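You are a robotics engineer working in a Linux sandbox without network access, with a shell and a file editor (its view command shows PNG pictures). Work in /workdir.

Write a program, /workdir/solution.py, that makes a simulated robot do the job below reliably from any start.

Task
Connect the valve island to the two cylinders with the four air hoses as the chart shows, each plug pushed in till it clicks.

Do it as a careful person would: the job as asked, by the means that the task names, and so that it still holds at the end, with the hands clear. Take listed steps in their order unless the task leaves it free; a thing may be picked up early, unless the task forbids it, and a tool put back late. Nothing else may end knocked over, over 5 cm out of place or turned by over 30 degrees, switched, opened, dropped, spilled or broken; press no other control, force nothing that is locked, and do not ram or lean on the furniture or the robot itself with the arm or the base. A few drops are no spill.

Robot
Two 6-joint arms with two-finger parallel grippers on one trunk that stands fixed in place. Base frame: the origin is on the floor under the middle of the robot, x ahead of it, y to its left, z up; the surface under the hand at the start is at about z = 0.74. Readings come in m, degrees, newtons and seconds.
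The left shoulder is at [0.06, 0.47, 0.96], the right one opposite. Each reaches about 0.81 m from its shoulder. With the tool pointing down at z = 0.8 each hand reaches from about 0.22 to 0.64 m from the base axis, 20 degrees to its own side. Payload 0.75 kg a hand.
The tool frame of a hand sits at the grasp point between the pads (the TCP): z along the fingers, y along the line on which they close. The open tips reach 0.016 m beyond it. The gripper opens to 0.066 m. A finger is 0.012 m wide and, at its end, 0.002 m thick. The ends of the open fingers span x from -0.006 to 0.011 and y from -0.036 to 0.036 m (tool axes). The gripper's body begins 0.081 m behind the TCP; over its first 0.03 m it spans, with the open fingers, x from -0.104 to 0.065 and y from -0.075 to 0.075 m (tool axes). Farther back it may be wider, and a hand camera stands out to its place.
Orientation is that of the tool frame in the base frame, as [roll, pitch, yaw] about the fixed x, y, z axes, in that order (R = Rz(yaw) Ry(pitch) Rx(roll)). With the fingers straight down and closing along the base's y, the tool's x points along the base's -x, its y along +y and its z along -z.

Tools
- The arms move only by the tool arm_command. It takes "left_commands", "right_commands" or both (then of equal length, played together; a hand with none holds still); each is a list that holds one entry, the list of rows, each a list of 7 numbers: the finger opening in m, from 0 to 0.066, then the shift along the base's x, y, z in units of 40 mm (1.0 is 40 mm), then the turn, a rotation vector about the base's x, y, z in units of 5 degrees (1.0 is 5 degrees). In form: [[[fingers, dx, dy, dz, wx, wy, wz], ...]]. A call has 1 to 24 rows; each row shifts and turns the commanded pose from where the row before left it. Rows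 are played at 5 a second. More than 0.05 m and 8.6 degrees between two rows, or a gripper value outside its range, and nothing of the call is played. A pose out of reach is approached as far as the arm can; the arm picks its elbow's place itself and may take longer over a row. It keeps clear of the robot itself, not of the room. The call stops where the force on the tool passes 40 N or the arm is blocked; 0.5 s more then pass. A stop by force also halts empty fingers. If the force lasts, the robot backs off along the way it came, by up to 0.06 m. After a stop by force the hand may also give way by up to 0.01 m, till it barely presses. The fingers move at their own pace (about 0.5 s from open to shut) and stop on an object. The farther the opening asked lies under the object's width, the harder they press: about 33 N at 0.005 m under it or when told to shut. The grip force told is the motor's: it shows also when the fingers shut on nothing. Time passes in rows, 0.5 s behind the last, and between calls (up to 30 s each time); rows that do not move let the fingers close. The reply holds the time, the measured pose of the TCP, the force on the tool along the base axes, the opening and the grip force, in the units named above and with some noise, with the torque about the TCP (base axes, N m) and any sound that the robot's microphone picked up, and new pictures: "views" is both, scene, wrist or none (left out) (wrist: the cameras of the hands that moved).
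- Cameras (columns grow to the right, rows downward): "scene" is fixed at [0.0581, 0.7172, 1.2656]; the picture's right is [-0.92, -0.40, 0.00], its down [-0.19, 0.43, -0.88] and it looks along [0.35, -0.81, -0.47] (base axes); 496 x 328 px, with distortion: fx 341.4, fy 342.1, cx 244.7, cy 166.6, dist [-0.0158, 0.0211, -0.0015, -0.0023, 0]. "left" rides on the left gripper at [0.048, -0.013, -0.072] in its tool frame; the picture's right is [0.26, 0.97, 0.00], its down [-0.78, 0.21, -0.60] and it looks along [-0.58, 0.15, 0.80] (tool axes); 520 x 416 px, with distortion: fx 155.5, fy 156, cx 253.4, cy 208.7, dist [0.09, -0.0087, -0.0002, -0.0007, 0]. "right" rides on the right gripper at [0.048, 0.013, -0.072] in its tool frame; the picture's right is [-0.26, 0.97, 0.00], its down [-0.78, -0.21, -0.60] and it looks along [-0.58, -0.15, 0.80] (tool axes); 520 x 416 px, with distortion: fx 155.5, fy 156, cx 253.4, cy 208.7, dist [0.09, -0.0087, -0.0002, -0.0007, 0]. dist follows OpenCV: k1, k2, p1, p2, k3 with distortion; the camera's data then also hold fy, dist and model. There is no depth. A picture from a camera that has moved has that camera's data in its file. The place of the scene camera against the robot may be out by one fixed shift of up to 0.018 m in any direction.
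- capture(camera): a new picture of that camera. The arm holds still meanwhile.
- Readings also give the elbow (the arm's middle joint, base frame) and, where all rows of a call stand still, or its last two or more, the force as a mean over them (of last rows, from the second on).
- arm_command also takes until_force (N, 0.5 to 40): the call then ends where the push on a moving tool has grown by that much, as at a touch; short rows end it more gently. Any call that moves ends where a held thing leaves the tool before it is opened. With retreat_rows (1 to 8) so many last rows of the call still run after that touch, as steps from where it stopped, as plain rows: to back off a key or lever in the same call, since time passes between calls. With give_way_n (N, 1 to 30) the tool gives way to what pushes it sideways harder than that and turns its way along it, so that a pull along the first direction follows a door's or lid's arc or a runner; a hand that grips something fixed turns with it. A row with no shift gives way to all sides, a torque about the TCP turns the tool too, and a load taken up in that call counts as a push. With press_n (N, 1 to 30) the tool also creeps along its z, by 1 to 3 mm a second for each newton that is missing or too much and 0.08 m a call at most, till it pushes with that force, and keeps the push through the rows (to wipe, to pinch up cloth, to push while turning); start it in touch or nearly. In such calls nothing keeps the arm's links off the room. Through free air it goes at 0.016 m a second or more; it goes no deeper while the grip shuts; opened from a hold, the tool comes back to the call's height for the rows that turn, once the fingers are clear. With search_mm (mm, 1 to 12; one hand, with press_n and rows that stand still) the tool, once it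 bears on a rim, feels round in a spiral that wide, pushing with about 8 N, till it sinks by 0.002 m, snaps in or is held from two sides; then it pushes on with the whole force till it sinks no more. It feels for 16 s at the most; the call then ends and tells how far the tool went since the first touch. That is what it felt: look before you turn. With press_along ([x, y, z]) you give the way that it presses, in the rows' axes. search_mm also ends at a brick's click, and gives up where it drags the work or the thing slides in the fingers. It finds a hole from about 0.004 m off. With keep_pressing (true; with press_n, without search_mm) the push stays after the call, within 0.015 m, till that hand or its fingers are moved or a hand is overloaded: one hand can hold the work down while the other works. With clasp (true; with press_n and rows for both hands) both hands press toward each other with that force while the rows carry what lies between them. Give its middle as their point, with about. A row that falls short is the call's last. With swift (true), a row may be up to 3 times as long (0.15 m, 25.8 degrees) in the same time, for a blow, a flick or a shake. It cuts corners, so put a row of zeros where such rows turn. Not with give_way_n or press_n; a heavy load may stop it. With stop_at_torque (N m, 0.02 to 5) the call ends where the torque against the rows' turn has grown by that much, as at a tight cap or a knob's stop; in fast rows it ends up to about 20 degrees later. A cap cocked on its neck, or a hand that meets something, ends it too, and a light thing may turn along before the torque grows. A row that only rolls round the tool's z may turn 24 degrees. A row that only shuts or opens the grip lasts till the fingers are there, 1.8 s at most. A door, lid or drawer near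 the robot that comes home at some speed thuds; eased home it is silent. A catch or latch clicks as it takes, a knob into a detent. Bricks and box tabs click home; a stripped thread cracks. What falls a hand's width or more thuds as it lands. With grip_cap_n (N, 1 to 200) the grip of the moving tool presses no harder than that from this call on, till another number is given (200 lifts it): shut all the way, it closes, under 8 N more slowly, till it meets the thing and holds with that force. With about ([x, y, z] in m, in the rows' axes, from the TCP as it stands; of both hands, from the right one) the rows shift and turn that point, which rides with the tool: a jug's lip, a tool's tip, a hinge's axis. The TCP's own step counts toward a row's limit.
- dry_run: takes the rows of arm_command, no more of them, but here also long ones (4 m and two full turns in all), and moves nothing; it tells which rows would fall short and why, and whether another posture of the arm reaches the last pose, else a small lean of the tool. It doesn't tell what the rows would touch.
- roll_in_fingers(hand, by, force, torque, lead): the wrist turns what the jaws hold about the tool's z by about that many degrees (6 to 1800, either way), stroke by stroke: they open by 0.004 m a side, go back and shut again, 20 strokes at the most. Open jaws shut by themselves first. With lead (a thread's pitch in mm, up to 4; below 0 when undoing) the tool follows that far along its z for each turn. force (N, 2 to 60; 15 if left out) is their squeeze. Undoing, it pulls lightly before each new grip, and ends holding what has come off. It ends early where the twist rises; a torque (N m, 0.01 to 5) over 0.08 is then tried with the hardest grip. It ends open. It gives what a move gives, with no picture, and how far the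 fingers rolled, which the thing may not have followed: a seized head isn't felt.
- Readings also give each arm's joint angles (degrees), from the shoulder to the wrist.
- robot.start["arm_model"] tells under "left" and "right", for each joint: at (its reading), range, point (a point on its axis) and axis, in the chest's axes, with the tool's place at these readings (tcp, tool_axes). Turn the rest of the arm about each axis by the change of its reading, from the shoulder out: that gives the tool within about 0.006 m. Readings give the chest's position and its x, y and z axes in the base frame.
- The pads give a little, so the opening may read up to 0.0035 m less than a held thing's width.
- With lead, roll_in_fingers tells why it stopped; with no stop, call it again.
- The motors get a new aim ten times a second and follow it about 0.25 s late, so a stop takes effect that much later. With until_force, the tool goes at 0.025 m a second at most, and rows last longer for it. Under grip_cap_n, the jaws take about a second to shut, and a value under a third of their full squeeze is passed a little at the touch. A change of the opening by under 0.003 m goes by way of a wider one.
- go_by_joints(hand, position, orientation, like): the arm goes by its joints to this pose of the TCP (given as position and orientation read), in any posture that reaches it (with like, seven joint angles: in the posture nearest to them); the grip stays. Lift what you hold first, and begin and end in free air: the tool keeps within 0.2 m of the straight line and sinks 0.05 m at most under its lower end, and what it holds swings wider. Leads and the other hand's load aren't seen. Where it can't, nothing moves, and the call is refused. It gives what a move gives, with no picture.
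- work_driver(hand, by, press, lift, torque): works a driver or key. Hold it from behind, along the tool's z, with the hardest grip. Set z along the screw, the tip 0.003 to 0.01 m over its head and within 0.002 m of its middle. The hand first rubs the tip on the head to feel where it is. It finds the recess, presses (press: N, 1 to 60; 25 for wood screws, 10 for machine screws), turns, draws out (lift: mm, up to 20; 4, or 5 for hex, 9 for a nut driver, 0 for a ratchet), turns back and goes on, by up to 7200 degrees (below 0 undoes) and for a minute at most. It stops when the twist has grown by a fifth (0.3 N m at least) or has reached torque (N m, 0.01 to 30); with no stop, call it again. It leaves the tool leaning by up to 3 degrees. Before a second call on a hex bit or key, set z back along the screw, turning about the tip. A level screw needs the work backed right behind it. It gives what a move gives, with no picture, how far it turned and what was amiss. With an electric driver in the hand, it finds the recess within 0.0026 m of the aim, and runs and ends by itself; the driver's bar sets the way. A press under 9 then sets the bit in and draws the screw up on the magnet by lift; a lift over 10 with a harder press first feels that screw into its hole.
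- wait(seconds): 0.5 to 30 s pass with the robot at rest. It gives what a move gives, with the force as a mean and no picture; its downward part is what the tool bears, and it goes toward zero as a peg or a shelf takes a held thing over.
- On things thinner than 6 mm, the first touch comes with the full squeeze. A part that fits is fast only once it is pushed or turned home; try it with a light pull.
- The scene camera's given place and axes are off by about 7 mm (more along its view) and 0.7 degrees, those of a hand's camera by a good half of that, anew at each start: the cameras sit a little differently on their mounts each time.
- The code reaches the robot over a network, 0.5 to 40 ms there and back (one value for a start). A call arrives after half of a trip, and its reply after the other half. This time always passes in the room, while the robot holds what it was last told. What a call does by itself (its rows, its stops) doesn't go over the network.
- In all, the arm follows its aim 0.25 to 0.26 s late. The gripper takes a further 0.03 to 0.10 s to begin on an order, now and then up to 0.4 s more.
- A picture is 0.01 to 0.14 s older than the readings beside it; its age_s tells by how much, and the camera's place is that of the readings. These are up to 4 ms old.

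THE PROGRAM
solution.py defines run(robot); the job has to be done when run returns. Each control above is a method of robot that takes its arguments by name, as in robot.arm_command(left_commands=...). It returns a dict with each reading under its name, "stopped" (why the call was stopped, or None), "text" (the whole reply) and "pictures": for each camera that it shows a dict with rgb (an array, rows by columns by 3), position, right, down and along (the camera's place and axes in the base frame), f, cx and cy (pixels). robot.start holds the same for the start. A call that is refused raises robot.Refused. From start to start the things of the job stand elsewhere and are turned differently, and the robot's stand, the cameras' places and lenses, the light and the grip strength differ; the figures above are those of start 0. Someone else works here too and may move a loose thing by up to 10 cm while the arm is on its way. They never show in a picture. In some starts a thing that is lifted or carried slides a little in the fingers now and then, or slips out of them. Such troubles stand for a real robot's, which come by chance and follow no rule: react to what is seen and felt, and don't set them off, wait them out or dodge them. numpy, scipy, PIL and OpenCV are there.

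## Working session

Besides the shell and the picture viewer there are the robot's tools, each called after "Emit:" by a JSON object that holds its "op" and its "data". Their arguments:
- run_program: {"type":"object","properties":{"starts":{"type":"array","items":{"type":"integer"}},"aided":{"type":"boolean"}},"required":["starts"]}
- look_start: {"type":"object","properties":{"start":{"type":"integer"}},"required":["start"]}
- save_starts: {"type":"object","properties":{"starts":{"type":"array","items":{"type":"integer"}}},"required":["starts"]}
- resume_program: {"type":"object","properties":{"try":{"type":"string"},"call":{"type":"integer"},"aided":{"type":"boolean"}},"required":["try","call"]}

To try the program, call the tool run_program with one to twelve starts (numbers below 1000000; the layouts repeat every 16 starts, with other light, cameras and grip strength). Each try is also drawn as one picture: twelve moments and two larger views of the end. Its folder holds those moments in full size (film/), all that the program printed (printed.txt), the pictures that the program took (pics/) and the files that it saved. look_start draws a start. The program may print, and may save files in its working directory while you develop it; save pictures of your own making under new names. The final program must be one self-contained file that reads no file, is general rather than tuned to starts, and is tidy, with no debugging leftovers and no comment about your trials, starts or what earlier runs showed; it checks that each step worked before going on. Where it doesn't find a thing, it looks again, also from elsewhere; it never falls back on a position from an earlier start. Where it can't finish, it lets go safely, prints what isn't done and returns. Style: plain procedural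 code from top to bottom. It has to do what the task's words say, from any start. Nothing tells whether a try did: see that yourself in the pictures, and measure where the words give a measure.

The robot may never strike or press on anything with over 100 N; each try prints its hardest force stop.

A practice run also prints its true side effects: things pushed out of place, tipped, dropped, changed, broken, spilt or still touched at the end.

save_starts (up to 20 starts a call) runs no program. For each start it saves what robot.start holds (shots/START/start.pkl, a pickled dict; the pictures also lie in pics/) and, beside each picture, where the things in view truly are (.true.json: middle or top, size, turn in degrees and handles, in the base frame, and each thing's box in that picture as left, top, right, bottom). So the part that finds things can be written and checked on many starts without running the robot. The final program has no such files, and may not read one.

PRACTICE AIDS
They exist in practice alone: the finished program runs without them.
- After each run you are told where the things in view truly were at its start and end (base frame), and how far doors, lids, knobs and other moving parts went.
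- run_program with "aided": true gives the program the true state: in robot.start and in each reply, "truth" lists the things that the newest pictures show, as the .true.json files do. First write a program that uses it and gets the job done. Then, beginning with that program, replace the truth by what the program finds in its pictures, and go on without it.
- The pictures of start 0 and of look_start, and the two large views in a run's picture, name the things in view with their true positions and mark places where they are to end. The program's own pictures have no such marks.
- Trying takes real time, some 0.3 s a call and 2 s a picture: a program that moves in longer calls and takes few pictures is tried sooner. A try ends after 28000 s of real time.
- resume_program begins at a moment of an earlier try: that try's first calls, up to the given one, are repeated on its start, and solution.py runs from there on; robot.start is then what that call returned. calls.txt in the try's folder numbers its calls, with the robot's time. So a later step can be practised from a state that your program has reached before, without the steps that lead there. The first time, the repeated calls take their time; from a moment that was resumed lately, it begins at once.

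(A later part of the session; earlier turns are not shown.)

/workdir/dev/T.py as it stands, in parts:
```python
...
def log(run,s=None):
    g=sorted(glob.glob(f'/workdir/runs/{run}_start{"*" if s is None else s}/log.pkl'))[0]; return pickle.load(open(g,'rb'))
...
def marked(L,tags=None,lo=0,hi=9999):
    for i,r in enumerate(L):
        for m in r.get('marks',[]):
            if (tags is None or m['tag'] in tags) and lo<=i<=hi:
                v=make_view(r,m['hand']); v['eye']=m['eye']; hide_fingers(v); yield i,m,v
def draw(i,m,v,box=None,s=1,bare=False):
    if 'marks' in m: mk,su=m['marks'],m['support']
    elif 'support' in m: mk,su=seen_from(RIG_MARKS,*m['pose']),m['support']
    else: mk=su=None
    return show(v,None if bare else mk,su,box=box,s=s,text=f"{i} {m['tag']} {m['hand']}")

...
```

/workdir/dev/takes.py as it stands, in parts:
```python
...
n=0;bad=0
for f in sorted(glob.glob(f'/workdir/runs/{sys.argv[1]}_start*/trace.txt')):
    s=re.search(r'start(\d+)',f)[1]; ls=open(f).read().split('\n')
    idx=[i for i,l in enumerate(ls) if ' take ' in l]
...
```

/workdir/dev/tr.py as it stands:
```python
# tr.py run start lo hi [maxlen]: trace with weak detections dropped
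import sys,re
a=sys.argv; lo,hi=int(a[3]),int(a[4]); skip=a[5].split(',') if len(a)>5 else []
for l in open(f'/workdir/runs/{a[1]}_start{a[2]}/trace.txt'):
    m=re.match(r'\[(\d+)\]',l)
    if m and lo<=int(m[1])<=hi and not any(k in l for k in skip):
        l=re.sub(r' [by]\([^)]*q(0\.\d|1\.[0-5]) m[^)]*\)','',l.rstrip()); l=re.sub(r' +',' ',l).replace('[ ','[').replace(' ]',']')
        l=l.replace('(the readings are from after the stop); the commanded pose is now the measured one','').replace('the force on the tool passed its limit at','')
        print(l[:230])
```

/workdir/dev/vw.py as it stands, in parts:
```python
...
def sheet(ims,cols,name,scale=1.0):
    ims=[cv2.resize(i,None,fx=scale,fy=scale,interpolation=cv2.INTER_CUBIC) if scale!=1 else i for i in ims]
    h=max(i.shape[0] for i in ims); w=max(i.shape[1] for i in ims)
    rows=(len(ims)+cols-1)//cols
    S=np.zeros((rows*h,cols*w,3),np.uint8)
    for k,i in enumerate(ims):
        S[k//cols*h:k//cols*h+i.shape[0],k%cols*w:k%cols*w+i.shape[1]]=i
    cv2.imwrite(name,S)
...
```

```bash
cd /workdir; grep -h " held " runs/027_start*/trace.txt | sed 's/  */ /g' | awk '{print}' | cut -c1-140 | head -120
```

```text
[93] left held [-3.6 0.4 9.8] tilt 8.3 yaw 0.1 roll 31 boot 0.78 metal 0.81 tip 1.68 w 14.5 reach 12.6
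[189] right held [-2.9 -0.3 11.1] tilt 12.4 yaw -0.1 roll -3 boot 0.89 metal 0.57 tip 1.27 w 16.4 reach 15.6
[255] right held [-2.2 -0.2 10.8] tilt 17.8 yaw -0.2 roll 1 boot 0.89 metal 0.66 tip 0.91 w 16.6 reach 19.4
[317] left held [-1.9 0.2 12.9] tilt 10.6 yaw 1.3 roll 27 boot 0.90 metal 0.77 tip 1.52 w 14.5 reach 13.5
[330] left held [-1.3 -0. 11.7] tilt 11.4 yaw 0.7 roll 31 boot 0.90 metal 0.65 tip 1.42 w 14.5 reach 13.3
[366] left held [-0.2 0.1 10.2] tilt 13.6 yaw 0.2 roll -1 boot 0.92 metal 0.80 tip 1.58 w 16.6 reach 13.8
[402] right held [-2.1 -0.4 11.5] tilt 14.8 yaw 0.3 roll 3 boot 0.89 metal 0.77 tip 1.60 w 16.6 reach 16.9
[439] right held [-2.2 -0.3 13.5] tilt 8.1 yaw 0.5 roll 7 boot 0.92 metal 0.70 tip 1.32 w 16.4 reach 11.7
[485] left held [-0.5 0.2 11.3] tilt 15.6 yaw 0.7 roll -0 boot 0.78 metal 0.76 tip 1.65 w 16.6 reach 16
[46] left held [-1.4 0.6 11.9] tilt 15.5 yaw 0.4 roll -1 boot 0.86 metal 0.65 tip 1.22 w 16.5 reach 17
[106] right held [-0.9 -0.4 12.6] tilt 16.1 yaw -0.6 roll -1 boot 0.85 metal 0.69 tip 1.44 w 16.5 reach 17.2
[220] right held [-3.4 -0.5 13.3] tilt 15.1 yaw 0.2 roll -1 boot 0.85 metal 0.62 tip 1.27 w 16.5 reach 18.8
[285] left held [-1.3 0.6 12.1] tilt 15.9 yaw 0.3 roll 0 boot 0.91 metal 0.67 tip 1.44 w 16.5 reach 17.3
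[320] left held [-0.8 0.6 10. ] tilt 16.4 yaw 0.5 roll 32 boot 0.87 metal 0.72 tip 1.45 w 14.6 reach 16.6
[356] right held [-1.5 -0.6 10.6] tilt 15.3 yaw 0.1 roll 10 boot 0.85 metal 0.71 tip 1.34 w 16.1 reach 16.5
[392] right held [ 0.2 -0.5 12.1] tilt 16.1 yaw -0.0 roll 1 boot 0.91 metal 0.55 tip 1.13 w 16.5 reach 16
[428] left held [-1.8 0.6 12.1] tilt 16.1 yaw 0.2 roll 1 boot 0.86 metal 0.69 tip 1.40 w 16.5 reach 17.9
[46] left held [-3. 0.4 12. ] tilt 14.7 yaw 0.6 roll -0 boot 0.90 metal 0.55 tip 1.24 w 16.8 reach 17.8
[109] right held [-2.9 -0.2 13.9] tilt 15.9 yaw -0.4 roll -4 boot 0.88 metal 0.70 tip 1.44 w 16.4 reach 19.2
[122] right held [-2.8 -0.1 13.6] tilt 15.3 yaw -0.0 roll -4 boot 0.86 metal 0.67 tip 1.42 w 16.4 reach 18.6
[186] right held [-2.4 -0.1 10.9] tilt 17.5 yaw -0.8 roll -1 boot 0.85 metal 0.75 tip 1.27 w 16.8 reach 19.3
[247] left held [-0.8 -0.1 10.8] tilt 10.1 yaw 1.3 roll 30 boot 0.46 metal 0.56 tip 1.19 w 14.4 reach 11.5
[263] left held [ 5. -0.2 8. ] tilt 10.0 yaw -0.5 roll 30 boot 0.18 metal 0.45 tip 1.07 w 14.4 reach 5.22
[301] left held [-1. 0.3 10.7] tilt 16.0 yaw 0.4 roll -2 boot 0.90 metal 0.75 tip 1.41 w 16.8 reach 16.7
[337] left held [-3.2 0.2 9.8] tilt 14.2 yaw -0.2 roll 31 boot 0.87 metal 0.80 tip 1.42 w 14.4 reach 17.1
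[373] right held [-4. -0.2 11.8] tilt 15.7 yaw -0.8 roll 0 boot 0.93 metal 0.79 tip 1.03 w 16.8 reach 19.6
[408] right held [-0.5 -0.3 11.1] tilt 17.6 yaw -0.8 roll -0 boot 0.92 metal 0.79 tip 1.33 w 16.8 reach 17.6
[445] left held [-2.7 0.5 10. ] tilt 14.3 yaw 0.3 roll 26 boot 0.91 metal 0.65 tip 1.56 w 14.4 reach 16.7
[66] left held [-1.3 0.1 10.7] tilt 20.5 yaw 0.6 roll 0 boot 0.80 metal 0.70 tip 1.17 w 16.5 reach 19.6
[129] right held [-0.8 -0.5 12.4] tilt 17.2 yaw -0.9 roll -1 boot 0.85 metal 0.59 tip 1.43 w 16.6 reach 18
[196] right held [ 1.3 -0.2 10.3] tilt 14.4 yaw -0.4 roll 0 boot 0.72 metal 0.47 tip 0.85 w 16.6 reach 12.9
[257] left held [-2.3 0.2 11.1] tilt 17.7 yaw -0.0 roll 1 boot 0.86 metal 0.67 tip 1.35 w 16.5 reach 19.4
[293] left held [-0.5 0.3 13.6] tilt 15.7 yaw 0.9 roll 29 boot 0.86 metal 0.70 tip 1.45 w 14.5 reach 16.7
[329] right held [-0.5 -0.6 12. ] tilt 16.6 yaw -0.5 roll 7 boot 0.87 metal 0.63 tip 1.34 w 16.4 reach 17.1
[365] right held [-1.8 -0.6 14.4] tilt 15.0 yaw 0.3 roll -1 boot 0.84 metal 0.40 tip 0.93 w 16.6 reach 17.6
[400] right held [-0.1 -0.6 13.7] tilt 15.5 yaw 0.6 roll 0 boot 0.83 metal 0.50 tip 1.17 w 16.5 reach 16.1
[436] left held [-0.9 0.4 11.1] tilt 17.7 yaw 0.7 roll 32 boot 0.88 metal 0.65 tip 1.28 w 14.5 reach 18.1
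[42] left held [0.6 0.1 9.9] tilt 15.8 yaw 0.2 roll 3 boot 0.77 metal 0.59 tip 0.93 w 16.5 reach 14.7
[129] right held [ 2.8 -0. 14.6] tilt 11.5 yaw 0.4 roll -0 boot 0.96 metal 0.78 tip 1.69 w 16.5 reach 9.9
[201] right held [-2.2 -0.1 10.9] tilt 25.4 yaw -1.0 roll 1 boot 0.82 metal 0.79 tip 0.73 w 16.6 reach 20
[262] right held [ 0.1 -0. 11.5] tilt 15.5 yaw -1.0 roll 0 boot 0.90 metal 0.63 tip 1.51 w 16.5 reach 15.5
[346] left held [-0.8 0. 15.4] tilt 8.7 yaw 0.9 roll 3 boot 0.86 metal 0.65 tip 1.66 w 16.5 reach 11.2
[384] left held [-2.1 0.1 11.1] tilt 15.1 yaw 0.8 roll 4 boot 0.85 metal 0.69 tip 1.59 w 16.5 reach 17.1
[419] left held [-1.8 0. 11.4] tilt 14.7 yaw 0.6 roll 3 boot 0.88 metal 0.63 tip 1.48 w 16.5 reach 16.5
[456] right held [-2.9 -0.1 10.3] tilt 15.1 yaw -0.3 roll 14 boot 0.89 metal 0.83 tip 1.51 w 15.8 reach 17.6
[469] right held [-4.2 -0.5 9.6] tilt 12.9 yaw -0.5 roll 31 boot 0.92 metal 0.80 tip 1.69 w 14.4 reach 16.9
[506] right held [-2. -0.1 11.4] tilt 13.9 yaw -0.0 roll -0 boot 0.89 metal 0.59 tip 1.18 w 16.5 reach 16
[543] left held [-3. 0.1 11.2] tilt 15.9 yaw 0.6 roll 30 boot 0.84 metal 0.67 tip 1.59 w 14.4 reach 18.6
[44] left held [-0.7 0. 10.4] tilt 14.5 yaw -0.1 roll 2 boot 0.80 metal 0.79 tip 1.54 w 16.5 reach 15.1
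[136] right held [-1.7 0. 9.6] tilt 19.7 yaw -0.8 roll 2 boot 0.83 metal 0.70 tip 0.95 w 16.7 reach 19.6
[201] right held [-1.5 0.4 14.2] tilt 17.2 yaw 0.3 roll 36 boot 0.84 metal 0.52 tip 0.74 w 14.6 reach 19.2
[274] right held [-2.9 0. 9.6] tilt 25.0 yaw -0.7 roll 3 boot 0.73 metal 0.54 tip 0.65 w 16.7 reach 20.2
[403] left held [-0.8 0.1 10.7] tilt 14.4 yaw 1.4 roll 2 boot 0.72 metal 0.73 tip 1.39 w 16.7 reach 15.1
[416] left held [-0.7 0. 10.8] tilt 14.0 yaw 0.9 roll 2 boot 0.75 metal 0.74 tip 1.63 w 16.5 reach 14.7
[452] left held [-2.7 0.1 12.6] tilt 16.3 yaw 0.1 roll 7 boot 0.80 metal 0.76 tip 1.40 w 16.4 reach 19.1
[465] left held [-2.3 -0. 11.8] tilt 16.5 yaw 0.6 roll 7 boot 0.79 metal 0.73 tip 1.43 w 16.4 reach 18.6
[502] right held [-2. -0.3 10.8] tilt 17.4 yaw -0.2 roll 0 boot 0.85 metal 0.68 tip 1.09 w 16.5 reach 18.8
[522] right held [ 3.9 -0.3 10.2] tilt 4.4 yaw -0.1 roll 4 boot 0.86 metal 0.74 tip 1.11 w 16.5 reach 2.15
[560] right held [-1.4 -0.2 10.7] tilt 16.3 yaw 0.3 roll 5 boot 0.81 metal 0.72 tip 1.20 w 16.5 reach 17.3
[579] right held [2.6 0.3 8.5] tilt 16.2 yaw -0.1 roll 33 boot 0.16 metal 0.49 tip 0.86 w 14.4 reach 12.7
[615] right held [-1.7 -0.1 11. ] tilt 15.9 yaw -0.9 roll 3 boot 0.82 metal 0.67 tip 1.51 w 16.7 reach 17.3
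[634] right held [4.9 0.2 9.5] tilt 17.8 yaw 1.4 roll 33 boot 0.80 metal 0.35 tip 0.23 w 14.6 reach 12.2
[43] left held [-2.9 0.2 14.6] tilt 13.2 yaw -0.7 roll -13 boot 0.85 metal 0.74 tip 1.15 w 16.0 reach 17
[87] left held [-4.1 0.1 10.4] tilt 14.6 yaw -0.5 roll -0 boot 0.85 metal 0.71 tip 1.59 w 16.4 reach 18.4
[171] right held [-0.4 -0.1 15.1] tilt 14.3 yaw -0.7 roll 0 boot 0.86 metal 0.64 tip 1.26 w 16.4 reach 15.7
[238] right held [-1. -0.2 11.8] tilt 15.7 yaw 0.2 roll -2 boot 0.85 metal 0.71 tip 1.35 w 16.4 reach 16.7
[302] right held [-1.9 -0.2 11. ] tilt 17.1 yaw -0.5 roll -1 boot 0.87 metal 0.74 tip 1.33 w 16.4 reach 18.5
[364] left held [-2.1 0.2 9.3] tilt 15.6 yaw -0.1 roll 1 boot 0.89 metal 0.67 tip 1.55 w 16.4 reach 17
[401] left held [-1.8 0.3 10.8] tilt 12.5 yaw -0.8 roll -2 boot 0.91 metal 0.72 tip 1.55 w 16.4 reach 14.5
[438] right held [-2.3 -0.2 10.8] tilt 16.3 yaw -0.8 roll 6 boot 0.87 metal 0.81 tip 1.42 w 16.4 reach 18.2
[474] right held [-2.1 -0.2 10.4] tilt 16.2 yaw -0.6 roll 28 boot 0.94 metal 0.72 tip 1.35 w 14.4 reach 17.8
[510] left held [-0.5 0.2 10.7] tilt 14.8 yaw 0.3 roll -1 boot 0.87 metal 0.70 tip 1.31 w 16.4 reach 15.2
[45] left held [-1.9 0.4 10.6] tilt 13.1 yaw 0.5 roll 0 boot 0.83 metal 0.85 tip 1.63 w 16.5 reach 15.1
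[110] right held [-0.5 -0.5 14.6] tilt 14.3 yaw -0.2 roll 30 boot 0.84 metal 0.45 tip 1.20 w 14.6 reach 15.7
[150] right held [-2.2 -0.5 12.6] tilt 17.6 yaw 0.3 roll -0 boot 0.83 metal 0.61 tip 1.28 w 16.5 reach 19.8
[212] right held [-1.9 -0.4 12.1] tilt 16.2 yaw -0.1 roll 0 boot 0.82 metal 0.49 tip 1.07 w 16.5 reach 18.1
[296] left held [-2.6 0.2 10.5] tilt 8.0 yaw -0.2 roll 9 boot 0.95 metal 0.70 tip 1.64 w 16.2 reach 11.5
[342] left held [-1.6 0.1 10.1] tilt 14.3 yaw 0.5 roll -0 boot 0.88 metal 0.76 tip 1.34 w 16.5 reach 15.7
[378] right held [-0.4 -0.4 12.7] tilt 16.2 yaw -0.5 roll -9 boot 0.78 metal 0.65 tip 1.61 w 16.1 reach 16.8
[414] right held [ 0.1 -0.9 11.2] tilt 13.6 yaw 0.2 roll 30 boot 0.87 metal 0.63 tip 1.37 w 14.4 reach 13.7
[452] left held [-2. 0.2 8. ] tilt 10.7 yaw 0.7 roll -1 boot 0.83 metal 0.48 tip 1.49 w 14.6 reach 12.6
[44] left held [-2.1 -0. 10.4] tilt 15.7 yaw 0.9 roll 0 boot 0.83 metal 0.80 tip 1.62 w 16.7 reach 17.4
[154] right held [-1.8 -0.2 10.5] tilt 15.3 yaw -0.5 roll -0 boot 0.80 metal 0.55 tip 0.75 w 16.7 reach 16.9
[167] right held [-2.1 -0.2 9.1] tilt 15.1 yaw -0.5 roll 35 boot 0.76 metal 0.59 tip 1.00 w 14.7 reach 16.6
[180] right held [-1.3 -0.3 8.7] tilt 14.0 yaw -1.2 roll 33 boot 0.76 metal 0.55 tip 0.66 w 14.7 reach 14.8
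[270] right held [2.1 0.1 9. ] tilt 12.0 yaw -0.9 roll 4 boot 0.92 metal 0.67 tip 1.61 w 16.7 reach 9.94
[45] left held [-2.9 0.4 12.6] tilt 17.8 yaw 0.6 roll 3 boot 0.85 metal 0.65 tip 1.16 w 16.5 reach 20.6
[132] right held [-3.1 -0.5 12.4] tilt 16.9 yaw -0.1 roll 1 boot 0.86 metal 0.63 tip 1.19 w 16.5 reach 19.9
[203] right held [-3. -0.4 12.7] tilt 36.1 yaw -0.8 roll 30 boot 0.82 metal 0.75 tip 0.00 w 14.3 reach 21
```

```bash
cd /workdir; python dev/tr.py 027 44 28 44 ""; python dev/tr.py 027 44 157 172 ""; python dev/tr.py 027 45 95 111 ""; python dev/tr.py 027 40 351 366 ""; python dev/tr.py 027 41 332 347 ""
```

```text
(no output)
```

```bash
cd /workdir; python dev/tr.py 027 42 180 290 "creep,push,lower,rig ["; python dev/tr.py 027 42 485 640 "sees,lower"
```

```text
[188] right sees y(-33 -138 8.1 y-90 q2.4 m0.5)
[188] right take yellow [-33.2 -138.6 8.1] -90 lean 15 room [30. 29.8] berth -0.1 0.15
[189] right sees y(-33 -138 9.2 y-89 q2.5 m0.6)
[197] down [-0.6 0.6 0.4] F[9 10 3] seen z 9.2
[198] grasped [-2. 0. 15.] off [-0.3 1. 1.4] 0.0146
[201] right held [-1.5 0.4 14.2] tilt 17.2 yaw 0.3 roll 36 boot 0.84 metal 0.52 tip 0.74 w 14.6 reach 19.2
[201] FAILED the plug sat badly in the fingers
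[222] left sees b(-191 450 8.0 y75 q2.5 m0.6) b(-107 207 7.7 y86 q2.0 m0.5) y(-134 428 7.7 y102 q2.4 m0.6)
[223] right sees b(-70 -383 7.9 y-94 q2.4 m0.5) y(-174 -423 7.9 y-82 q2.3 m0.5)
[224] left sees b(-185 450 8.0 y75 q2.4 m0.6) y(-128 428 7.6 y102 q2.3 m0.6) y(65 131 8.0 y82 q2.0 m0.5) y(73 83 7.7 y-69 q1.8 m0.3)
[225] right sees y(-173 -426 7.7 y-83 q2.3 m0.5) y(116 -60 7.6 y4 q1.6 m0.4)
[226] right sees b(-68 -383 7.7 y-89 q2.5 m0.6) y(-101 -137 7.7 y-82 q2.3 m0.4)
[226] drawn 0.429 y(-101 -137 7.7 y-82 q2.3 m0.4) [array([30., 30.])]
[228] right sees y(-99 -151 7.7 y-81 q2.0 m0.3)
[228] right take yellow [-99.4 -151.5 7.7] -81.1 lean 0 room [30. 30.] berth -0.1 0.152
[229] right sees y(-99 -148 16.5 y-82 q2.0 m0.2)
[229] FAILED a plug was no longer where it had been seen
[238] left sees b(-101 204 7.7 y91 q2.1 m0.4) y(-132 431 8.1 y102 q2.2 m0.5) y(-18 14 8.1 y4 q2.2 m0.5)
[239] right sees b(-68 -384 7.8 y-88 q2.5 m0.6) y(-101 -138 7.9 y-82 q2.3 m0.4)
[239] drawn 0.431 y(-101 -138 7.9 y-82 q2.3 m0.4) [array([30., 30.])]
[241] right sees y(-99 -151 7.9 y-81 q2.0 m0.3)
[241] right take yellow [-99.4 -151.8 7.9] -81.3 lean 0 room [30. 30.] berth -0.11 0.152
[242] right sees y(-99 -148 17.2 y-82 q2.0 m0.2)
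[242] FAILED a plug was no longer where it had been seen
[251] left sees b(-191 450 8.0 y76 q2.5 m0.6) b(-106 208 7.7 y94 q2.1 m0.6) y(-134 428 7.8 y102 q2.4 m0.6)
[252] right sees b(-70 -383 7.8 y-94 q2.4 m0.5) y(-174 -424 7.7 y-83 q2.3 m0.5)
[253] left sees b(-93 201 7.7 y94 q2.5 m0.6) y(-105 -131 7.4 y-82 q2.0 m0.2) y(-126 435 7.8 y103 q1.9 m0.4) y(79 138 8.0 y69 q1.8 m0.4) y(90 104 7.6 y-19 q1.6 m0.4)
[254] left sees b(-92 201 7.9 y94 q2.6 m0.8) b(-184 419 7.9 y-88 q1.9 m0.2) y(6 23 7.8 y-5 q2.4 m0.8) y(-107 -130 7.5 y-85 q2.0 m0.3) y(99 100 7.6 y-20 q1.8 m0.6) y(-122 431 7.7 y102 q1.8 m0.5) y(63 110 8.1 y-142 q1.8 m0.3)
[255] left sees y(-141 427 7.7 y102 q2.6 m0.7)
[256] right sees b(-66 -387 7.7 y-88 q2.1 m0.4) y(-99 -147 8.0 y-83 q2.3 m0.5)
[256] drawn 0.427 y(-99 -147 8.0 y-83 q2.3 m0.5) [array([30., 30.])]
[258] right sees y(-99 -150 7.7 y-81 q2.0 m0.4)
[258] right take yellow [-99.7 -150.9 7.7] -81.6 lean 0 room [30. 30.] berth -0.1 0.151
[259] right sees y(-99 -148 15.7 y-81 q2.1 m0.2)
[270] down [0. 1.4 -5.] F[6 6 3] seen z 15.7
[271] grasped [-4. 0. 11.4] off [-1.4 2.5 -5.] 0.0165
[274] right held [-2.9 0. 9.6] tilt 25.0 yaw -0.7 roll 3 boot 0.73 metal 0.54 tip 0.65 w 16.7 reach 20.2
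[274] try 2B 0 -0.3 error [0. 0. 0.] roll 15
[286] seen [-7.3 0.1 -0.1] TRUE [506. 49.6 1.4] yaw -1 pitch 1
[488] rig [7.1 -0.6 -4.4] [-1.2 1.1 -1.] edge 0.945 ring 0.898 all 138
[489] right take blue [-126.6 -412.4 8.] -77.1 lean 0 room [30. 30.] berth -0.13 0.412
[498] down [2.2 1. 1.5] F[4 1 1] seen z 9.2
[499] grasped [-2. -0. 11.] off [1.3 1.1 1.5] 0.0167
[502] right held [-2. -0.3 10.8] tilt 17.4 yaw -0.2 roll 0 boot 0.85 metal 0.68 tip 1.09 w 16.5 reach 18.8
[502] try PUSHER OUT 0 -0.3 error [0. 0. 0.] roll 0
[503] rig [-0.8 -0.3 2.6] [0.4 1.1 0.2] edge 0.933 ring 0.94 all 117
[505] creep [1.2 -0.9 -0.5]
[506] creep [-1.1 -0.3 0.2]
[506] rig [0.2 -0.1 -0.7] [-0.1 0.4 0.1] edge 0.977 ring 0.788 all 113
[506] seen [-9. -0.4 -1.] TRUE [501.9 49.4 3.1] yaw 1 pitch 5
[507] creep [1.6 0.4 -0.3]
[508] creep [-0.8 0.5 -0.3]
[509] creep [-0.5 0.1 -0.5]
[510] creep [0.3 0.4 0.8]
[511] push 5 [4.7 -0.1 0.9] F[-12 -5 2] 0.0165 False
[512] push 8 [4.8 0.1 0.6] F[-19 -6 4] 0.0165 False
[513] push 12 [5.1 0.4 0.2] F[-17 0 3] 0.0165 False
[514] push 15 [5.1 0.7 -0.1] F[-23 -4 1] 0.0165 False
[515] push 18 [5.3 1. -0.3] F[-29 -7 1] 0.0165 False
[516] push 20 [6.7 0.8 -1.5] F[-28 -5 0] 0.0165 False
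[517] push 22 [6.9 0.9 -1.6] F[-31 -7 1] 0.0165 False
[518] push 24 [9.4 1. -2.9] F[-32 -8 -2] 0.0165 False
[519] push 24 [12.2 1.5 -4.4] F[-33 -8 -4] 0.0165 False
[522] right held [3.9 -0.3 10.2] tilt 4.4 yaw -0.1 roll 4 boot 0.86 metal 0.74 tip 1.11 w 16.5 reach 2.15
[522] FAILED the plug sat badly in the fingers
[546] rig [6. -0.8 -3.9] [-1.1 0.7 -0.9] edge 0.94 ring 0.946 all 142
[547] right take blue [-126.4 -411.5 8.] -82.3 lean 0 room [30. 30.] berth -0.13 0.411
[556] down [0.7 0.3 1.1] F[-3 1 4] seen z 10.1
[557] grasped [-1.5 -0. 10.9] off [1.8 0.4 0.9] 0.0165
[560] right held [-1.4 -0.2 10.7] tilt 16.3 yaw 0.3 roll 5 boot 0.81 metal 0.72 tip 1.20 w 16.5 reach 17.3
[560] try PUSHER OUT 0 -0.3 error [0. 0. 0.] roll 0
[561] rig [-0. -0.3 1.9] [0.3 1.2 0.1] edge 0.916 ring 0.897 all 111
[563] creep [-1. -1. -1.2]
[564] creep [0.6 0.2 -0.6]
[564] rig [0.3 -0.4 -0.9] [-0.3 0.4 0.1] edge 0.966 ring 0.777 all 113
[564] seen [-7.1 -0.2 -2.] TRUE [503.9 50.8 1.7] yaw 2 pitch 4
[565] creep [-0.1 0.1 -0.7]
[566] creep [0.6 -0.2 0.7]
[567] creep [-1. 0.5 -0.1]
[568] creep [1.3 0.1 -0.]
[569] push 5 [4.5 0.5 -0.1] F[-12 -3 0] 0.0164 False
[570] push 8 [4.6 0.8 -0.2] F[-9 3 -4] 0.0164 False
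[571] push 12 [4.7 1.2 -0.3] F[-9 6 -3] 0.0164 False
[572] push 15 [5.3 1.6 -0.7] F[-27 -7 2] 0.0164 False
[573] push 18 [9.7 1.4 -0.3] F[-26 -3 -1] 0.0146 False
[574] push 20 [11.2 1.8 -2.] F[-33 -9 1] 0.0144 False
[575] push 22 [12.8 1.9 -3.7] F[-33 -10 0] 0.0144 False
[576] push 24 [16. 1.8 -5.1] F[-31 -7 -4] 0.0144 False
[579] right held [2.6 0.3 8.5] tilt 16.2 yaw -0.1 roll 33 boot 0.16 metal 0.49 tip 0.86 w 14.4 reach 12.7
[579] FAILED the plug sat badly in the fingers
[601] rig [5.9 -0.1 -2.9] [-1. 0.6 -0.8] edge 0.94 ring 0.927 all 143
[602] right take blue [-124.3 -407.4 8.] -82.9 lean 0 room [30. 30.] berth -0.12 0.407
[611] down [4.3 1.6 1.9] F[0 1 -2] seen z 9.5
[612] grasped [-2.4 -0. 11.] off [4.5 1.6 2.1] 0.0165
[615] right held [-1.7 -0.1 11.] tilt 15.9 yaw -0.9 roll 3 boot 0.82 metal 0.67 tip 1.51 w 16.7 reach 17.3
[615] try PUSHER OUT 0 -0.3 error [0. 0. 0.] roll 0
[616] rig [-0.8 -1.3 0.2] [0.2 0.9 0.3] edge 0.939 ring 0.851 all 108
[618] creep [0.6 1.9 -0.1]
[619] creep [-0.1 0.1 -0.9]
[619] rig [0.8 -0.1 -0.5] [0. 0.5 -0.1] edge 0.97 ring 0.781 all 112
[619] seen [-7.4 -0. -2.] TRUE [504. 50.4 0.3] yaw 1 pitch 3
[620] creep [-0.9 0.8 -0.7]
[621] creep [0.4 -0.6 0.9]
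[622] creep [-0.4 0.2 -0.4]
[623] creep [1. 0.3 0.1]
[624] push 5 [3.9 0.6 -0.4] F[-15 -6 1] 0.0165 False
[625] push 8 [4. 0.5 -0.5] F[-14 -1 2] 0.0165 False
[626] push 12 [4. 0.9 -0.8] F[-22 -8 1] 0.0165 False
[627] push 15 [4.3 1.1 -0.9] F[-24 -4 2] 0.0165 False
[628] push 18 [4.6 1.3 -1.3] F[-28 -6 0] 0.0165 False
[629] push 20 [5.5 1. -1.6] F[-32 -8 -1] 0.0165 False
[630] push 22 [6.8 1.3 -2.4] F[-32 -7 -1] 0.0165 False
[631] push 24 [18.6 1. 0.8] F[-20 0 -6] 0.0146 False
[634] right held [4.9 0.2 9.5] tilt 17.8 yaw 1.4 roll 33 boot 0.80 metal 0.35 tip 0.23 w 14.6 reach 12.2
[634] FAILED the plug sat badly in the fingers
```

```bash
cd /workdir; cat > dev/seen.py <<'E'
# seen.py run: error of the seen tip against truth, per try
import sys,re,glob,numpy as np
E=[]
for f in sorted(glob.glob(f'/workdir/runs/{sys.argv[1]}_start*/trace.txt')):
    s=re.search(r'start(\d+)',f)[1]; ls=open(f).read().split('\n'); out=[]
    for i,l in enumerate(ls):
        if ' try ' in l: port=re.search(r'try (.*?) -?\d\S* -?\d\S* error',l)[1]
        m=re.search(r'\[(\d+)\] +seen \[(.*?)\] TRUE \[(.*?)\]',l)
        if m:
            a=np.array(m[2].split(),float); t=np.array(m[3].split(),float)
            face=465 if t[0]<485 else 515; off=round(t[1]/50)*50
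            e=t-[face,off,0]-a
            rest='\n'.join(ls[i:i+40]); r=re.search(r'RESULT| try |FAILED',rest)
            ok=r and r[0]=='RESULT'
            out.append('%s:%s(%.1f %.1f %.1f)%s'%(m[1],port.replace('USHER ','').replace('ATE ',''),*e,'' if ok else ' X')); E.append(e)
    print(s,' '.join(out))
E=np.array(E); print(np.median(E,0),E.std(0))
E
python dev/seen.py 027; python dev/seen.py 026 | tail -1;  python dev/seen.py 025 | tail -1; ls runs | tail -42 | tr '\n' ' '
```

```text
32 97:1B(-0.3 0.4 2.1) 197:2A(1.2 -1.4 0.7) 259:2B(0.9 0.1 0.8) 321:1A(-1.1 0.0 2.0) X 334:1A(0.8 0.5 0.5) 370:GOUT(0.9 -0.2 0.7) 406:POUT(0.6 0.0 0.2) 443:PIN(0.9 -1.3 0.9) 489:GIN(2.4 0.5 0.3)
35 50:1B(0.7 0.3 0.4) 110:2A(0.4 -0.4 0.4) 224:2B(0.3 -0.7 1.2) 289:1A(-0.1 0.2 0.8) 324:GOUT(0.3 -0.7 0.1) 360:POUT(0.8 -0.7 0.4) 396:PIN(0.2 0.0 0.1) 432:GIN(0.6 0.6 1.2)
39 50:1B(-0.4 0.3 1.3) 113:2A(0.8 0.6 0.8) X 126:2A(0.6 -0.3 0.3) 190:2B(0.0 0.1 1.4) 251:1A(3.0 -6.1 15.8) X 305:1A(0.8 0.6 0.9) 341:GOUT(0.1 0.0 0.5) 377:POUT(0.8 -1.2 1.0) 412:PIN(1.2 -0.1 -0.1) 449:GIN(-0.1 0.3 0.4)
40 70:1B(1.5 0.4 0.2) 133:2A(0.5 4.4 0.1) 200:2B(2.3 -0.9 -0.6) 261:1A(0.3 2.2 1.1) 297:GOUT(-33.6 -22.2 1.0) 333:POUT(0.3 -1.3 0.4) 404:PIN(1.1 -0.2 0.0) 440:GIN(0.3 -0.2 0.7)
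41 46:1B(2.1 -0.8 0.3) 205:2A(-0.1 -1.2 0.5) 266:2B(0.9 -0.3 0.7) 388:1A(-0.5 1.3 1.7) 423:GOUT(0.5 0.4 0.6) 460:POUT(-0.4 -1.1 3.6) X 473:POUT(-0.6 0.5 2.2) 510:PIN(1.6 -0.5 0.1) 547:GIN(3.5 0.0 -0.7)
42 48:1B(1.7 0.3 0.0) 140:2A(0.3 -0.5 2.2) 286:2B(-1.7 -0.5 1.5) 407:1A(-2.1 -0.8 2.6) X 420:1A(-1.1 -0.3 1.1) 456:GOUT(-1.5 -3.2 3.1) X 469:GOUT(-1.3 -1.7 3.0) 506:POUT(-4.1 -0.2 4.1) X 564:POUT(-4.0 1.0 3.7) X 619:POUT(-3.6 0.4 2.3) X
44 91:1B(1.1 -0.8 0.7) 242:2A(0.1 0.1 0.4) 306:2B(0.9 0.1 0.8) 368:1A(0.3 -0.9 0.9) 405:GOUT(-0.3 0.4 1.4) 442:POUT(0.4 0.1 0.6) 478:PIN(0.7 0.5 0.3) 514:GIN(-0.1 -0.1 0.9)
45 49:1B(-0.3 -0.2 1.1) 154:2A(0.8 -0.3 1.1) 216:2B(0.9 -0.3 1.1) 300:1A(0.4 -0.4 0.8) 346:GOUT(1.1 -0.1 0.7) 382:POUT(1.3 -0.5 0.3) 418:PIN(-0.1 0.6 0.8) 456:GIN(-0.3 -0.6 0.8)
46 48:1B(0.8 0.0 0.2) 158:2A(-0.1 -1.3 5.5) X 171:2A(1.0 -0.8 4.1) X 188:2A(1.2 -1.0 4.2) 274:2B(1.4 -0.1 -0.1)
47 49:1B(2.6 0.5 0.0) 136:2A(0.8 0.1 0.8)
[ 0.5 -0.1  0.8] [4.0558111  2.73222679 2.03448429]
[ 0.6 -0.1  0.8] [7.81301909 5.45916642 2.35307398]
nan nan
018_start1 018_start2 018_start8 019_start0 020_start0 020_start1 020_start13 020_start2 020_start5 020_start8 021_start1 022_start1 023_start0 023_start13 023_start15 023_start2 023_start4 023_start5 023_start8 023_start9 024_start15 025_start15 026_start17 026_start19 026_start22 026_start23 026_start24 026_start26 026_start27 026_start28 026_start30 026_start31 027_start32 027_start35 027_start39 027_start40 027_start41 027_start42 027_start44 027_start45 027_start46 027_start47 
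numpy/_core/fromnumeric.py:3860: RuntimeWarning: Mean of empty slice.
  return _methods._mean(a, axis=axis, dtype=dtype,
numpy/_core/_methods.py:144: RuntimeWarning: invalid value encountered in scalar divide
  ret = ret.dtype.type(ret / rcount)
numpy/_core/_methods.py:222: RuntimeWarning: Degrees of freedom <= 0 for slice
  ret = _var(a, axis=axis, dtype=dtype, out=out, ddof=ddof,
numpy/_core/_methods.py:180: RuntimeWarning: invalid value encountered in divide
  arrmean = um.true_divide(arrmean, div, out=arrmean,
numpy/_core/_methods.py:214: RuntimeWarning: invalid value encountered in scalar divide
  ret = ret.dtype.type(ret / rcount)
```

```bash
cd /workdir; cat > dev/t50.py <<'E'
from T import *
run,s=sys.argv[1],int(sys.argv[2]); idx=[int(a) for a in sys.argv[3].split(',')]; tag=sys.argv[4].split(',')
box=eval(sys.argv[5]) if len(sys.argv)>5 else None; sc=int(sys.argv[6]) if len(sys.argv)>6 else 1; cols=int(sys.argv[7]) if len(sys.argv)>7 else 3
L=log(run,s); ims=[]
for i,m,v in marked(L,tag,min(idx),max(idx)):
    if i in idx:
        ims.append(draw(i,m,v,box,sc))
        if len(sys.argv)>8: ims.append(draw(i,m,v,box,sc,True))
sheet(ims,cols,'a')
E
cat dev/vw.py | head -30; cd dev; python t50.py 027 42 488,503,506,502 rig,held "(110,60,410,330)" 2 2
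```

```text
import pickle,cv2,numpy as np,sys,glob
def load(run):
    return pickle.load(open(glob.glob(f'/workdir/runs/{run}*/log.pkl')[0],'rb'))
def pics(L,cams=('left','right')):
    out=[]
    for i,r in enumerate(L):
        for c,p in (r.get('pictures') or {}).items():
            if c in cams: out.append((i,r['tag'],c,p))
    return out
def sheet(ims,cols,name,scale=1.0):
    ims=[cv2.resize(i,None,fx=scale,fy=scale,interpolation=cv2.INTER_CUBIC) if scale!=1 else i for i in ims]
    h=max(i.shape[0] for i in ims); w=max(i.shape[1] for i in ims)
    rows=(len(ims)+cols-1)//cols
    S=np.zeros((rows*h,cols*w,3),np.uint8)
    for k,i in enumerate(ims):
        S[k//cols*h:k//cols*h+i.shape[0],k%cols*w:k%cols*w+i.shape[1]]=i
    cv2.imwrite(name,S)
def lab(p,t,flip=True):
    im=p['rgb'][:,:,::-1]
    if flip: im=im[::-1,::-1]
    im=im.copy(); cv2.putText(im,t,(5,18),0,0.55,(0,255,0),1); return im
if __name__=='__main__':
    L=load(sys.argv[1]); P=pics(L)
    a=int(sys.argv[2]) if len(sys.argv)>2 else 0; b=int(sys.argv[3]) if len(sys.argv)>3 else a+12
    print(len(P))
    sheet([lab(p,f'{k}:{i} {t} {c}') for k,(i,t,c,p) in list(enumerate(P))[a:b]],4,'/workdir/v/sheet.png')Traceback (most recent call last):
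  File "/workdir/dev/t50.py", line 9, in <module>
    sheet(ims,cols,'a')
    ~~~~~^^^^^^^^^^^^^^
  File "/workdir/dev/vw.py", line 17, in sheet
    cv2.imwrite(name,S)
    ~~~~~~~~~~~^^^^^^^^
cv2.error: OpenCV(4.12.0) /io/opencv/modules/imgcodecs/src/loadsave.cpp:1051: error: (-2:Unspecified error) could not find a writer for the specified extension in function 'imwrite_'
```

View /workdir/v/a.png

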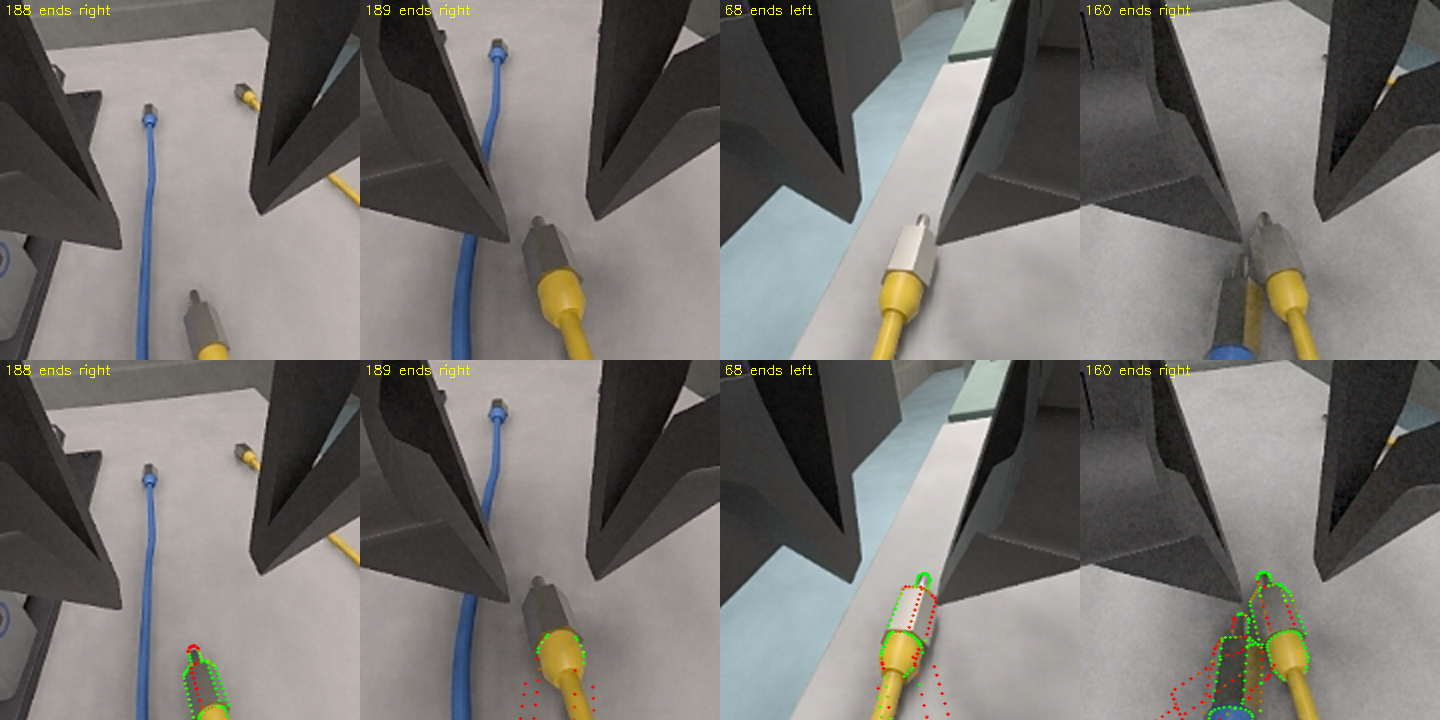

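```bash
cd /workdir/dev; sed -i "s#sheet(ims,cols,'a')#sheet(ims,cols,'/workdir/v/a.png')#" t50.py; python t50.py 027 42 488,503,506,502 rig,held "(90,60,430,330)" 2 2
```

```text
(no output)
```

View /workdir/v/a.png

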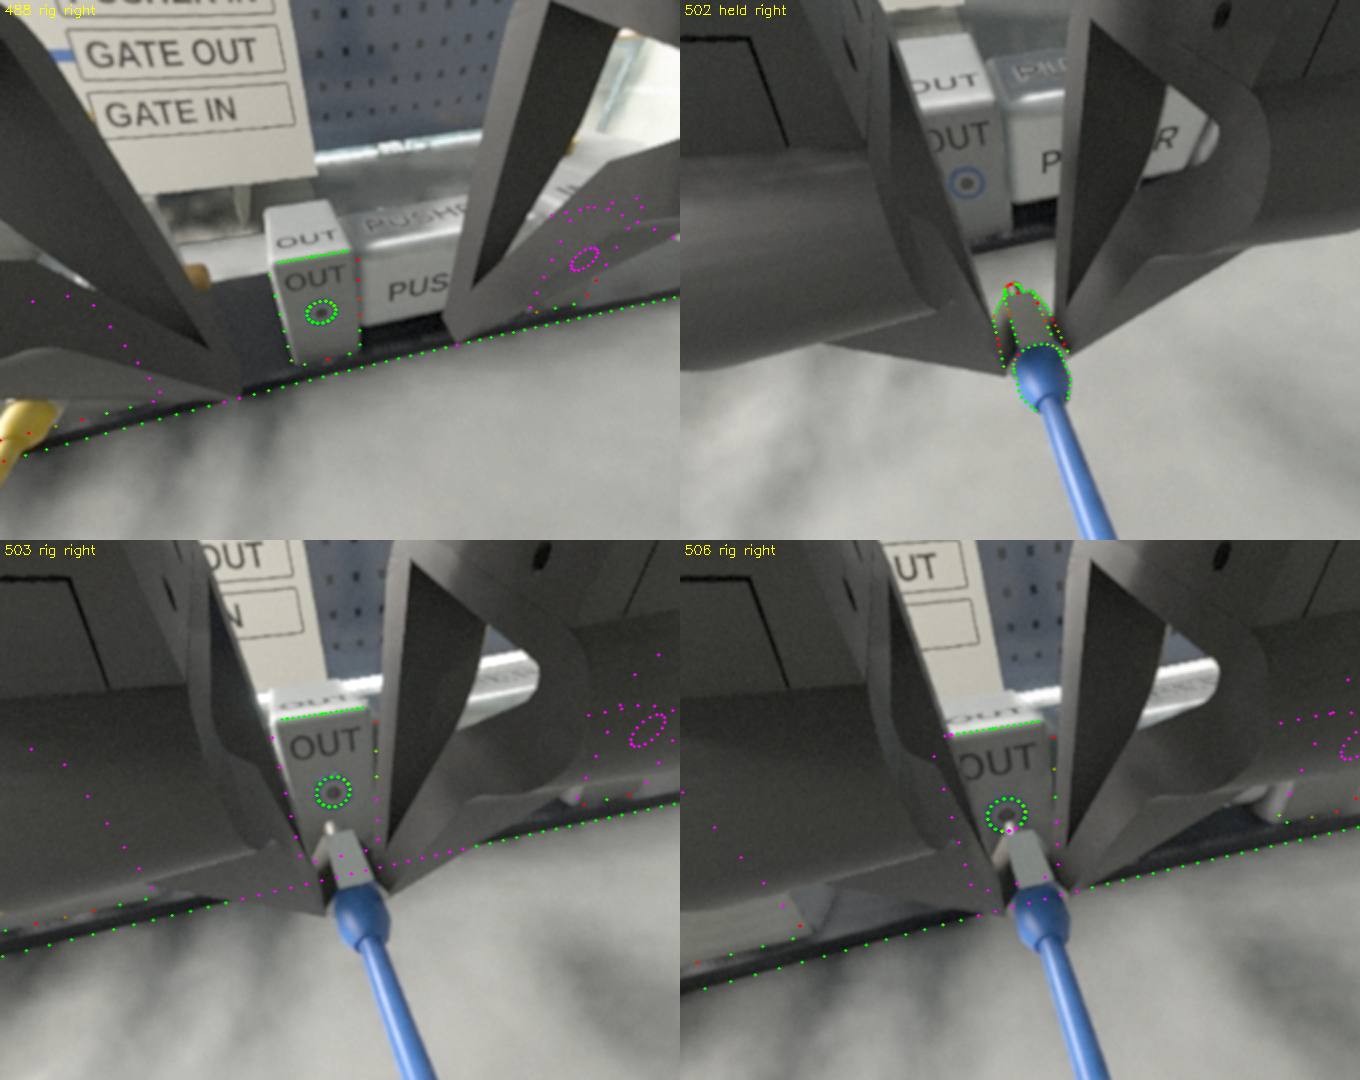

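```bash
cd /workdir; cat > dev/depths.py <<'E'
import sys,re,glob,numpy as np
rows=[]
for run in sys.argv[1].split(','):
  for f in sorted(glob.glob(f'/workdir/runs/{run}_start*/trace.txt')):
    s=re.search(r'start(\d+)',f)[1]; ls=open(f).read().split('\n')
    for i,l in enumerate(ls):
        m=re.search(r'\[(\d+)\] +seen \[(.*?)\] TRUE \[(.*?)\]',l)
        if m:
            a=np.array(m[2].split(),float); t=np.array(m[3].split(),float)
            face=465 if t[0]<485 else 515; off=round(t[1]/50)*50
            e=t-[face,off,0]-a; d=[]; ok=False; cr=None
            for k in ls[i+1:i+45]:
                if 'RESULT' in k: ok=True; break
                if ' try ' in k or 'FAILED' in k: break
                c=re.search(r'creep \[(.*?)\]',k)
                if c and not d: cr=float(c[1].split()[0])+2.5
                p=re.search(r'push (\d+) \[(.*?)\]',k)
                if p: d.append(float(p[2].split()[0]))
                if 'boot [' in k: d.append(-99)
            rows.append((ok,run,s,m[1],e,cr,d))
rows=[r for r in rows if r[6]]
for r in sorted(rows,key=lambda r:(r[0],r[6][min(2,len(r[6])-1)])):
    if not r[0] or r[6][min(2,len(r[6])-1)]<7.2 or len(sys.argv)>2: print(int(r[0]),*r[1:4],'err %.1f %.1f %.1f'%tuple(r[4]),'touch %.1f'%r[5],*r[6])
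print(len(rows),sum(r[0] for r in rows))
D=np.array([[r[5]]+r[6][:3] for r in rows if r[0] and len(r[6])>2]); print(np.percentile(D,[0,5,25,50,75,100],axis=0).round(1))
E
python dev/depths.py 023,026,027
```

```text
0 023 5 340 err 4.0 -1.3 -1.1 touch -3.7 -3.7 -3.7
0 026 17 427 err 3.1 0.0 -3.3 touch -2.3 -2.5 -2.4
0 026 28 156 err -22.5 -23.7 10.0 touch -2.3 -2.2 -2.0
0 027 39 251 err 3.0 -6.1 15.8 touch -4.4 -3.1 -2.8 -2.0 8.5 10.0
0 026 28 170 err -21.4 -23.4 9.9 touch -1.3 -1.3 -1.2
0 027 46 171 err 1.0 -0.8 4.1 touch -1.2 -1.1 -0.9
0 026 17 365 err 1.0 1.5 5.2 touch -0.5 -0.5 -0.4
0 026 28 184 err -23.0 -23.4 7.4 touch -0.8 -0.6 -0.4
0 027 39 113 err 0.8 0.6 0.8 touch -0.9 -0.8 -0.3
0 027 46 158 err -0.1 -1.3 5.5 touch -0.2 -0.2 -0.0
0 027 41 460 err -0.4 -1.1 3.6 touch 0.4 0.4 0.4
0 023 0 334 err -0.5 0.8 3.9 touch 0.3 0.9 0.9
0 023 2 460 err -0.8 -0.2 1.7 touch 0.4 1.1 1.0
0 027 32 321 err -1.1 0.0 2.0 touch 1.2 1.2 1.2
0 027 42 456 err -1.5 -3.2 3.1 touch 1.4 1.3 1.4
0 026 28 142 err -23.9 -23.4 12.2 touch 1.1 1.7 1.8
0 027 42 407 err -2.1 -0.8 2.6 touch 2.1 2.4 2.5
0 027 42 619 err -3.6 0.4 2.3 touch 3.5 3.9 4.0 4.0 4.3 4.6 5.5 6.8 18.6
0 027 42 564 err -4.0 1.0 3.7 touch 3.8 4.5 4.6 4.7 5.3 9.7 11.2 12.8 16.0
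0 027 42 506 err -4.1 -0.2 4.1 touch 2.8 4.7 4.8 5.1 5.1 5.3 6.7 6.9 9.4 12.2
1 026 23 361 err -1.0 0.2 1.5 touch 1.3 3.8 4.0 5.7 8.6 11.0 13.8
1 023 2 474 err 1.1 -0.4 0.3 touch 1.2 2.1 4.8 6.0 7.5 10.9
1 026 27 288 err 3.0 0.2 -0.9 touch -0.8 1.6 4.3 6.1 6.6 7.5 9.8 11.1
1 027 35 360 err 0.8 -0.7 0.4 touch 1.0 2.2 3.6 6.2 8.8 13.7
1 027 41 547 err 3.5 0.0 -0.7 touch 1.6 4.2 5.3 6.2 8.6 11.1
1 027 47 49 err 2.6 0.5 0.0 touch -2.5 0.8 4.5 6.2 7.0 9.7
1 023 8 165 err 0.7 3.4 1.2 touch 1.4 2.4 4.5 6.3 7.7 8.2 8.2 8.6 12.4
1 026 30 359 err 0.9 -0.8 0.9 touch 1.3 2.4 5.1 6.3 7.4 8.4 10.9 12.2
1 023 4 398 err 3.0 0.3 -0.4 touch 1.1 3.0 4.9 6.4 9.6
1 026 17 441 err 3.8 -0.8 -0.7 touch 0.9 2.5 5.1 6.5 7.6 10.3
1 026 22 349 err 1.6 -1.4 -0.9 touch 1.2 2.1 4.7 6.5 8.0 12.1
1 026 27 407 err 1.3 -0.7 0.0 touch 1.3 2.1 4.5 6.5 8.2 11.1
1 023 5 354 err 6.2 -1.0 -2.9 touch 0.5 3.4 5.3 6.6 10.1
1 023 9 46 err 2.7 0.2 0.4 touch 1.0 2.2 4.8 6.7 9.3 14.2
1 026 23 295 err 1.7 0.1 0.6 touch 1.0 2.5 4.4 6.7 8.2 11.7
1 027 46 188 err 1.2 -1.0 4.2 touch -1.7 -0.7 2.3 6.7 9.0 13.9
1 027 40 200 err 2.3 -0.9 -0.6 touch 0.6 2.4 5.6 6.8 7.6 11.7
1 023 13 404 err 2.3 -2.0 0.4 touch 1.0 2.5 5.1 7.1 9.6 11.2 11.1 -99 7.2 8.1 8.6 9.6 11.1
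1 023 4 255 err 2.2 -0.4 -0.1 touch 1.3 2.6 5.4 7.1 9.9 12.0
1 026 27 80 err 1.3 1.0 0.8 touch 1.5 3.3 4.9 7.1 8.5 9.0 12.2
1 026 27 374 err -0.3 0.1 1.3 touch 2.2 3.4 4.4 7.1 9.5 13.7
203 183
[[-2.5 -0.7  2.3  5.7]
 [ 0.6  2.1  4.4  6.5]
 [ 1.2  3.1  5.8  7.8]
 [ 1.5  3.6  6.6  8.4]
 [ 1.9  4.1  7.2  9. ]
 [ 2.7  6.1 10.5 12.3]]
```

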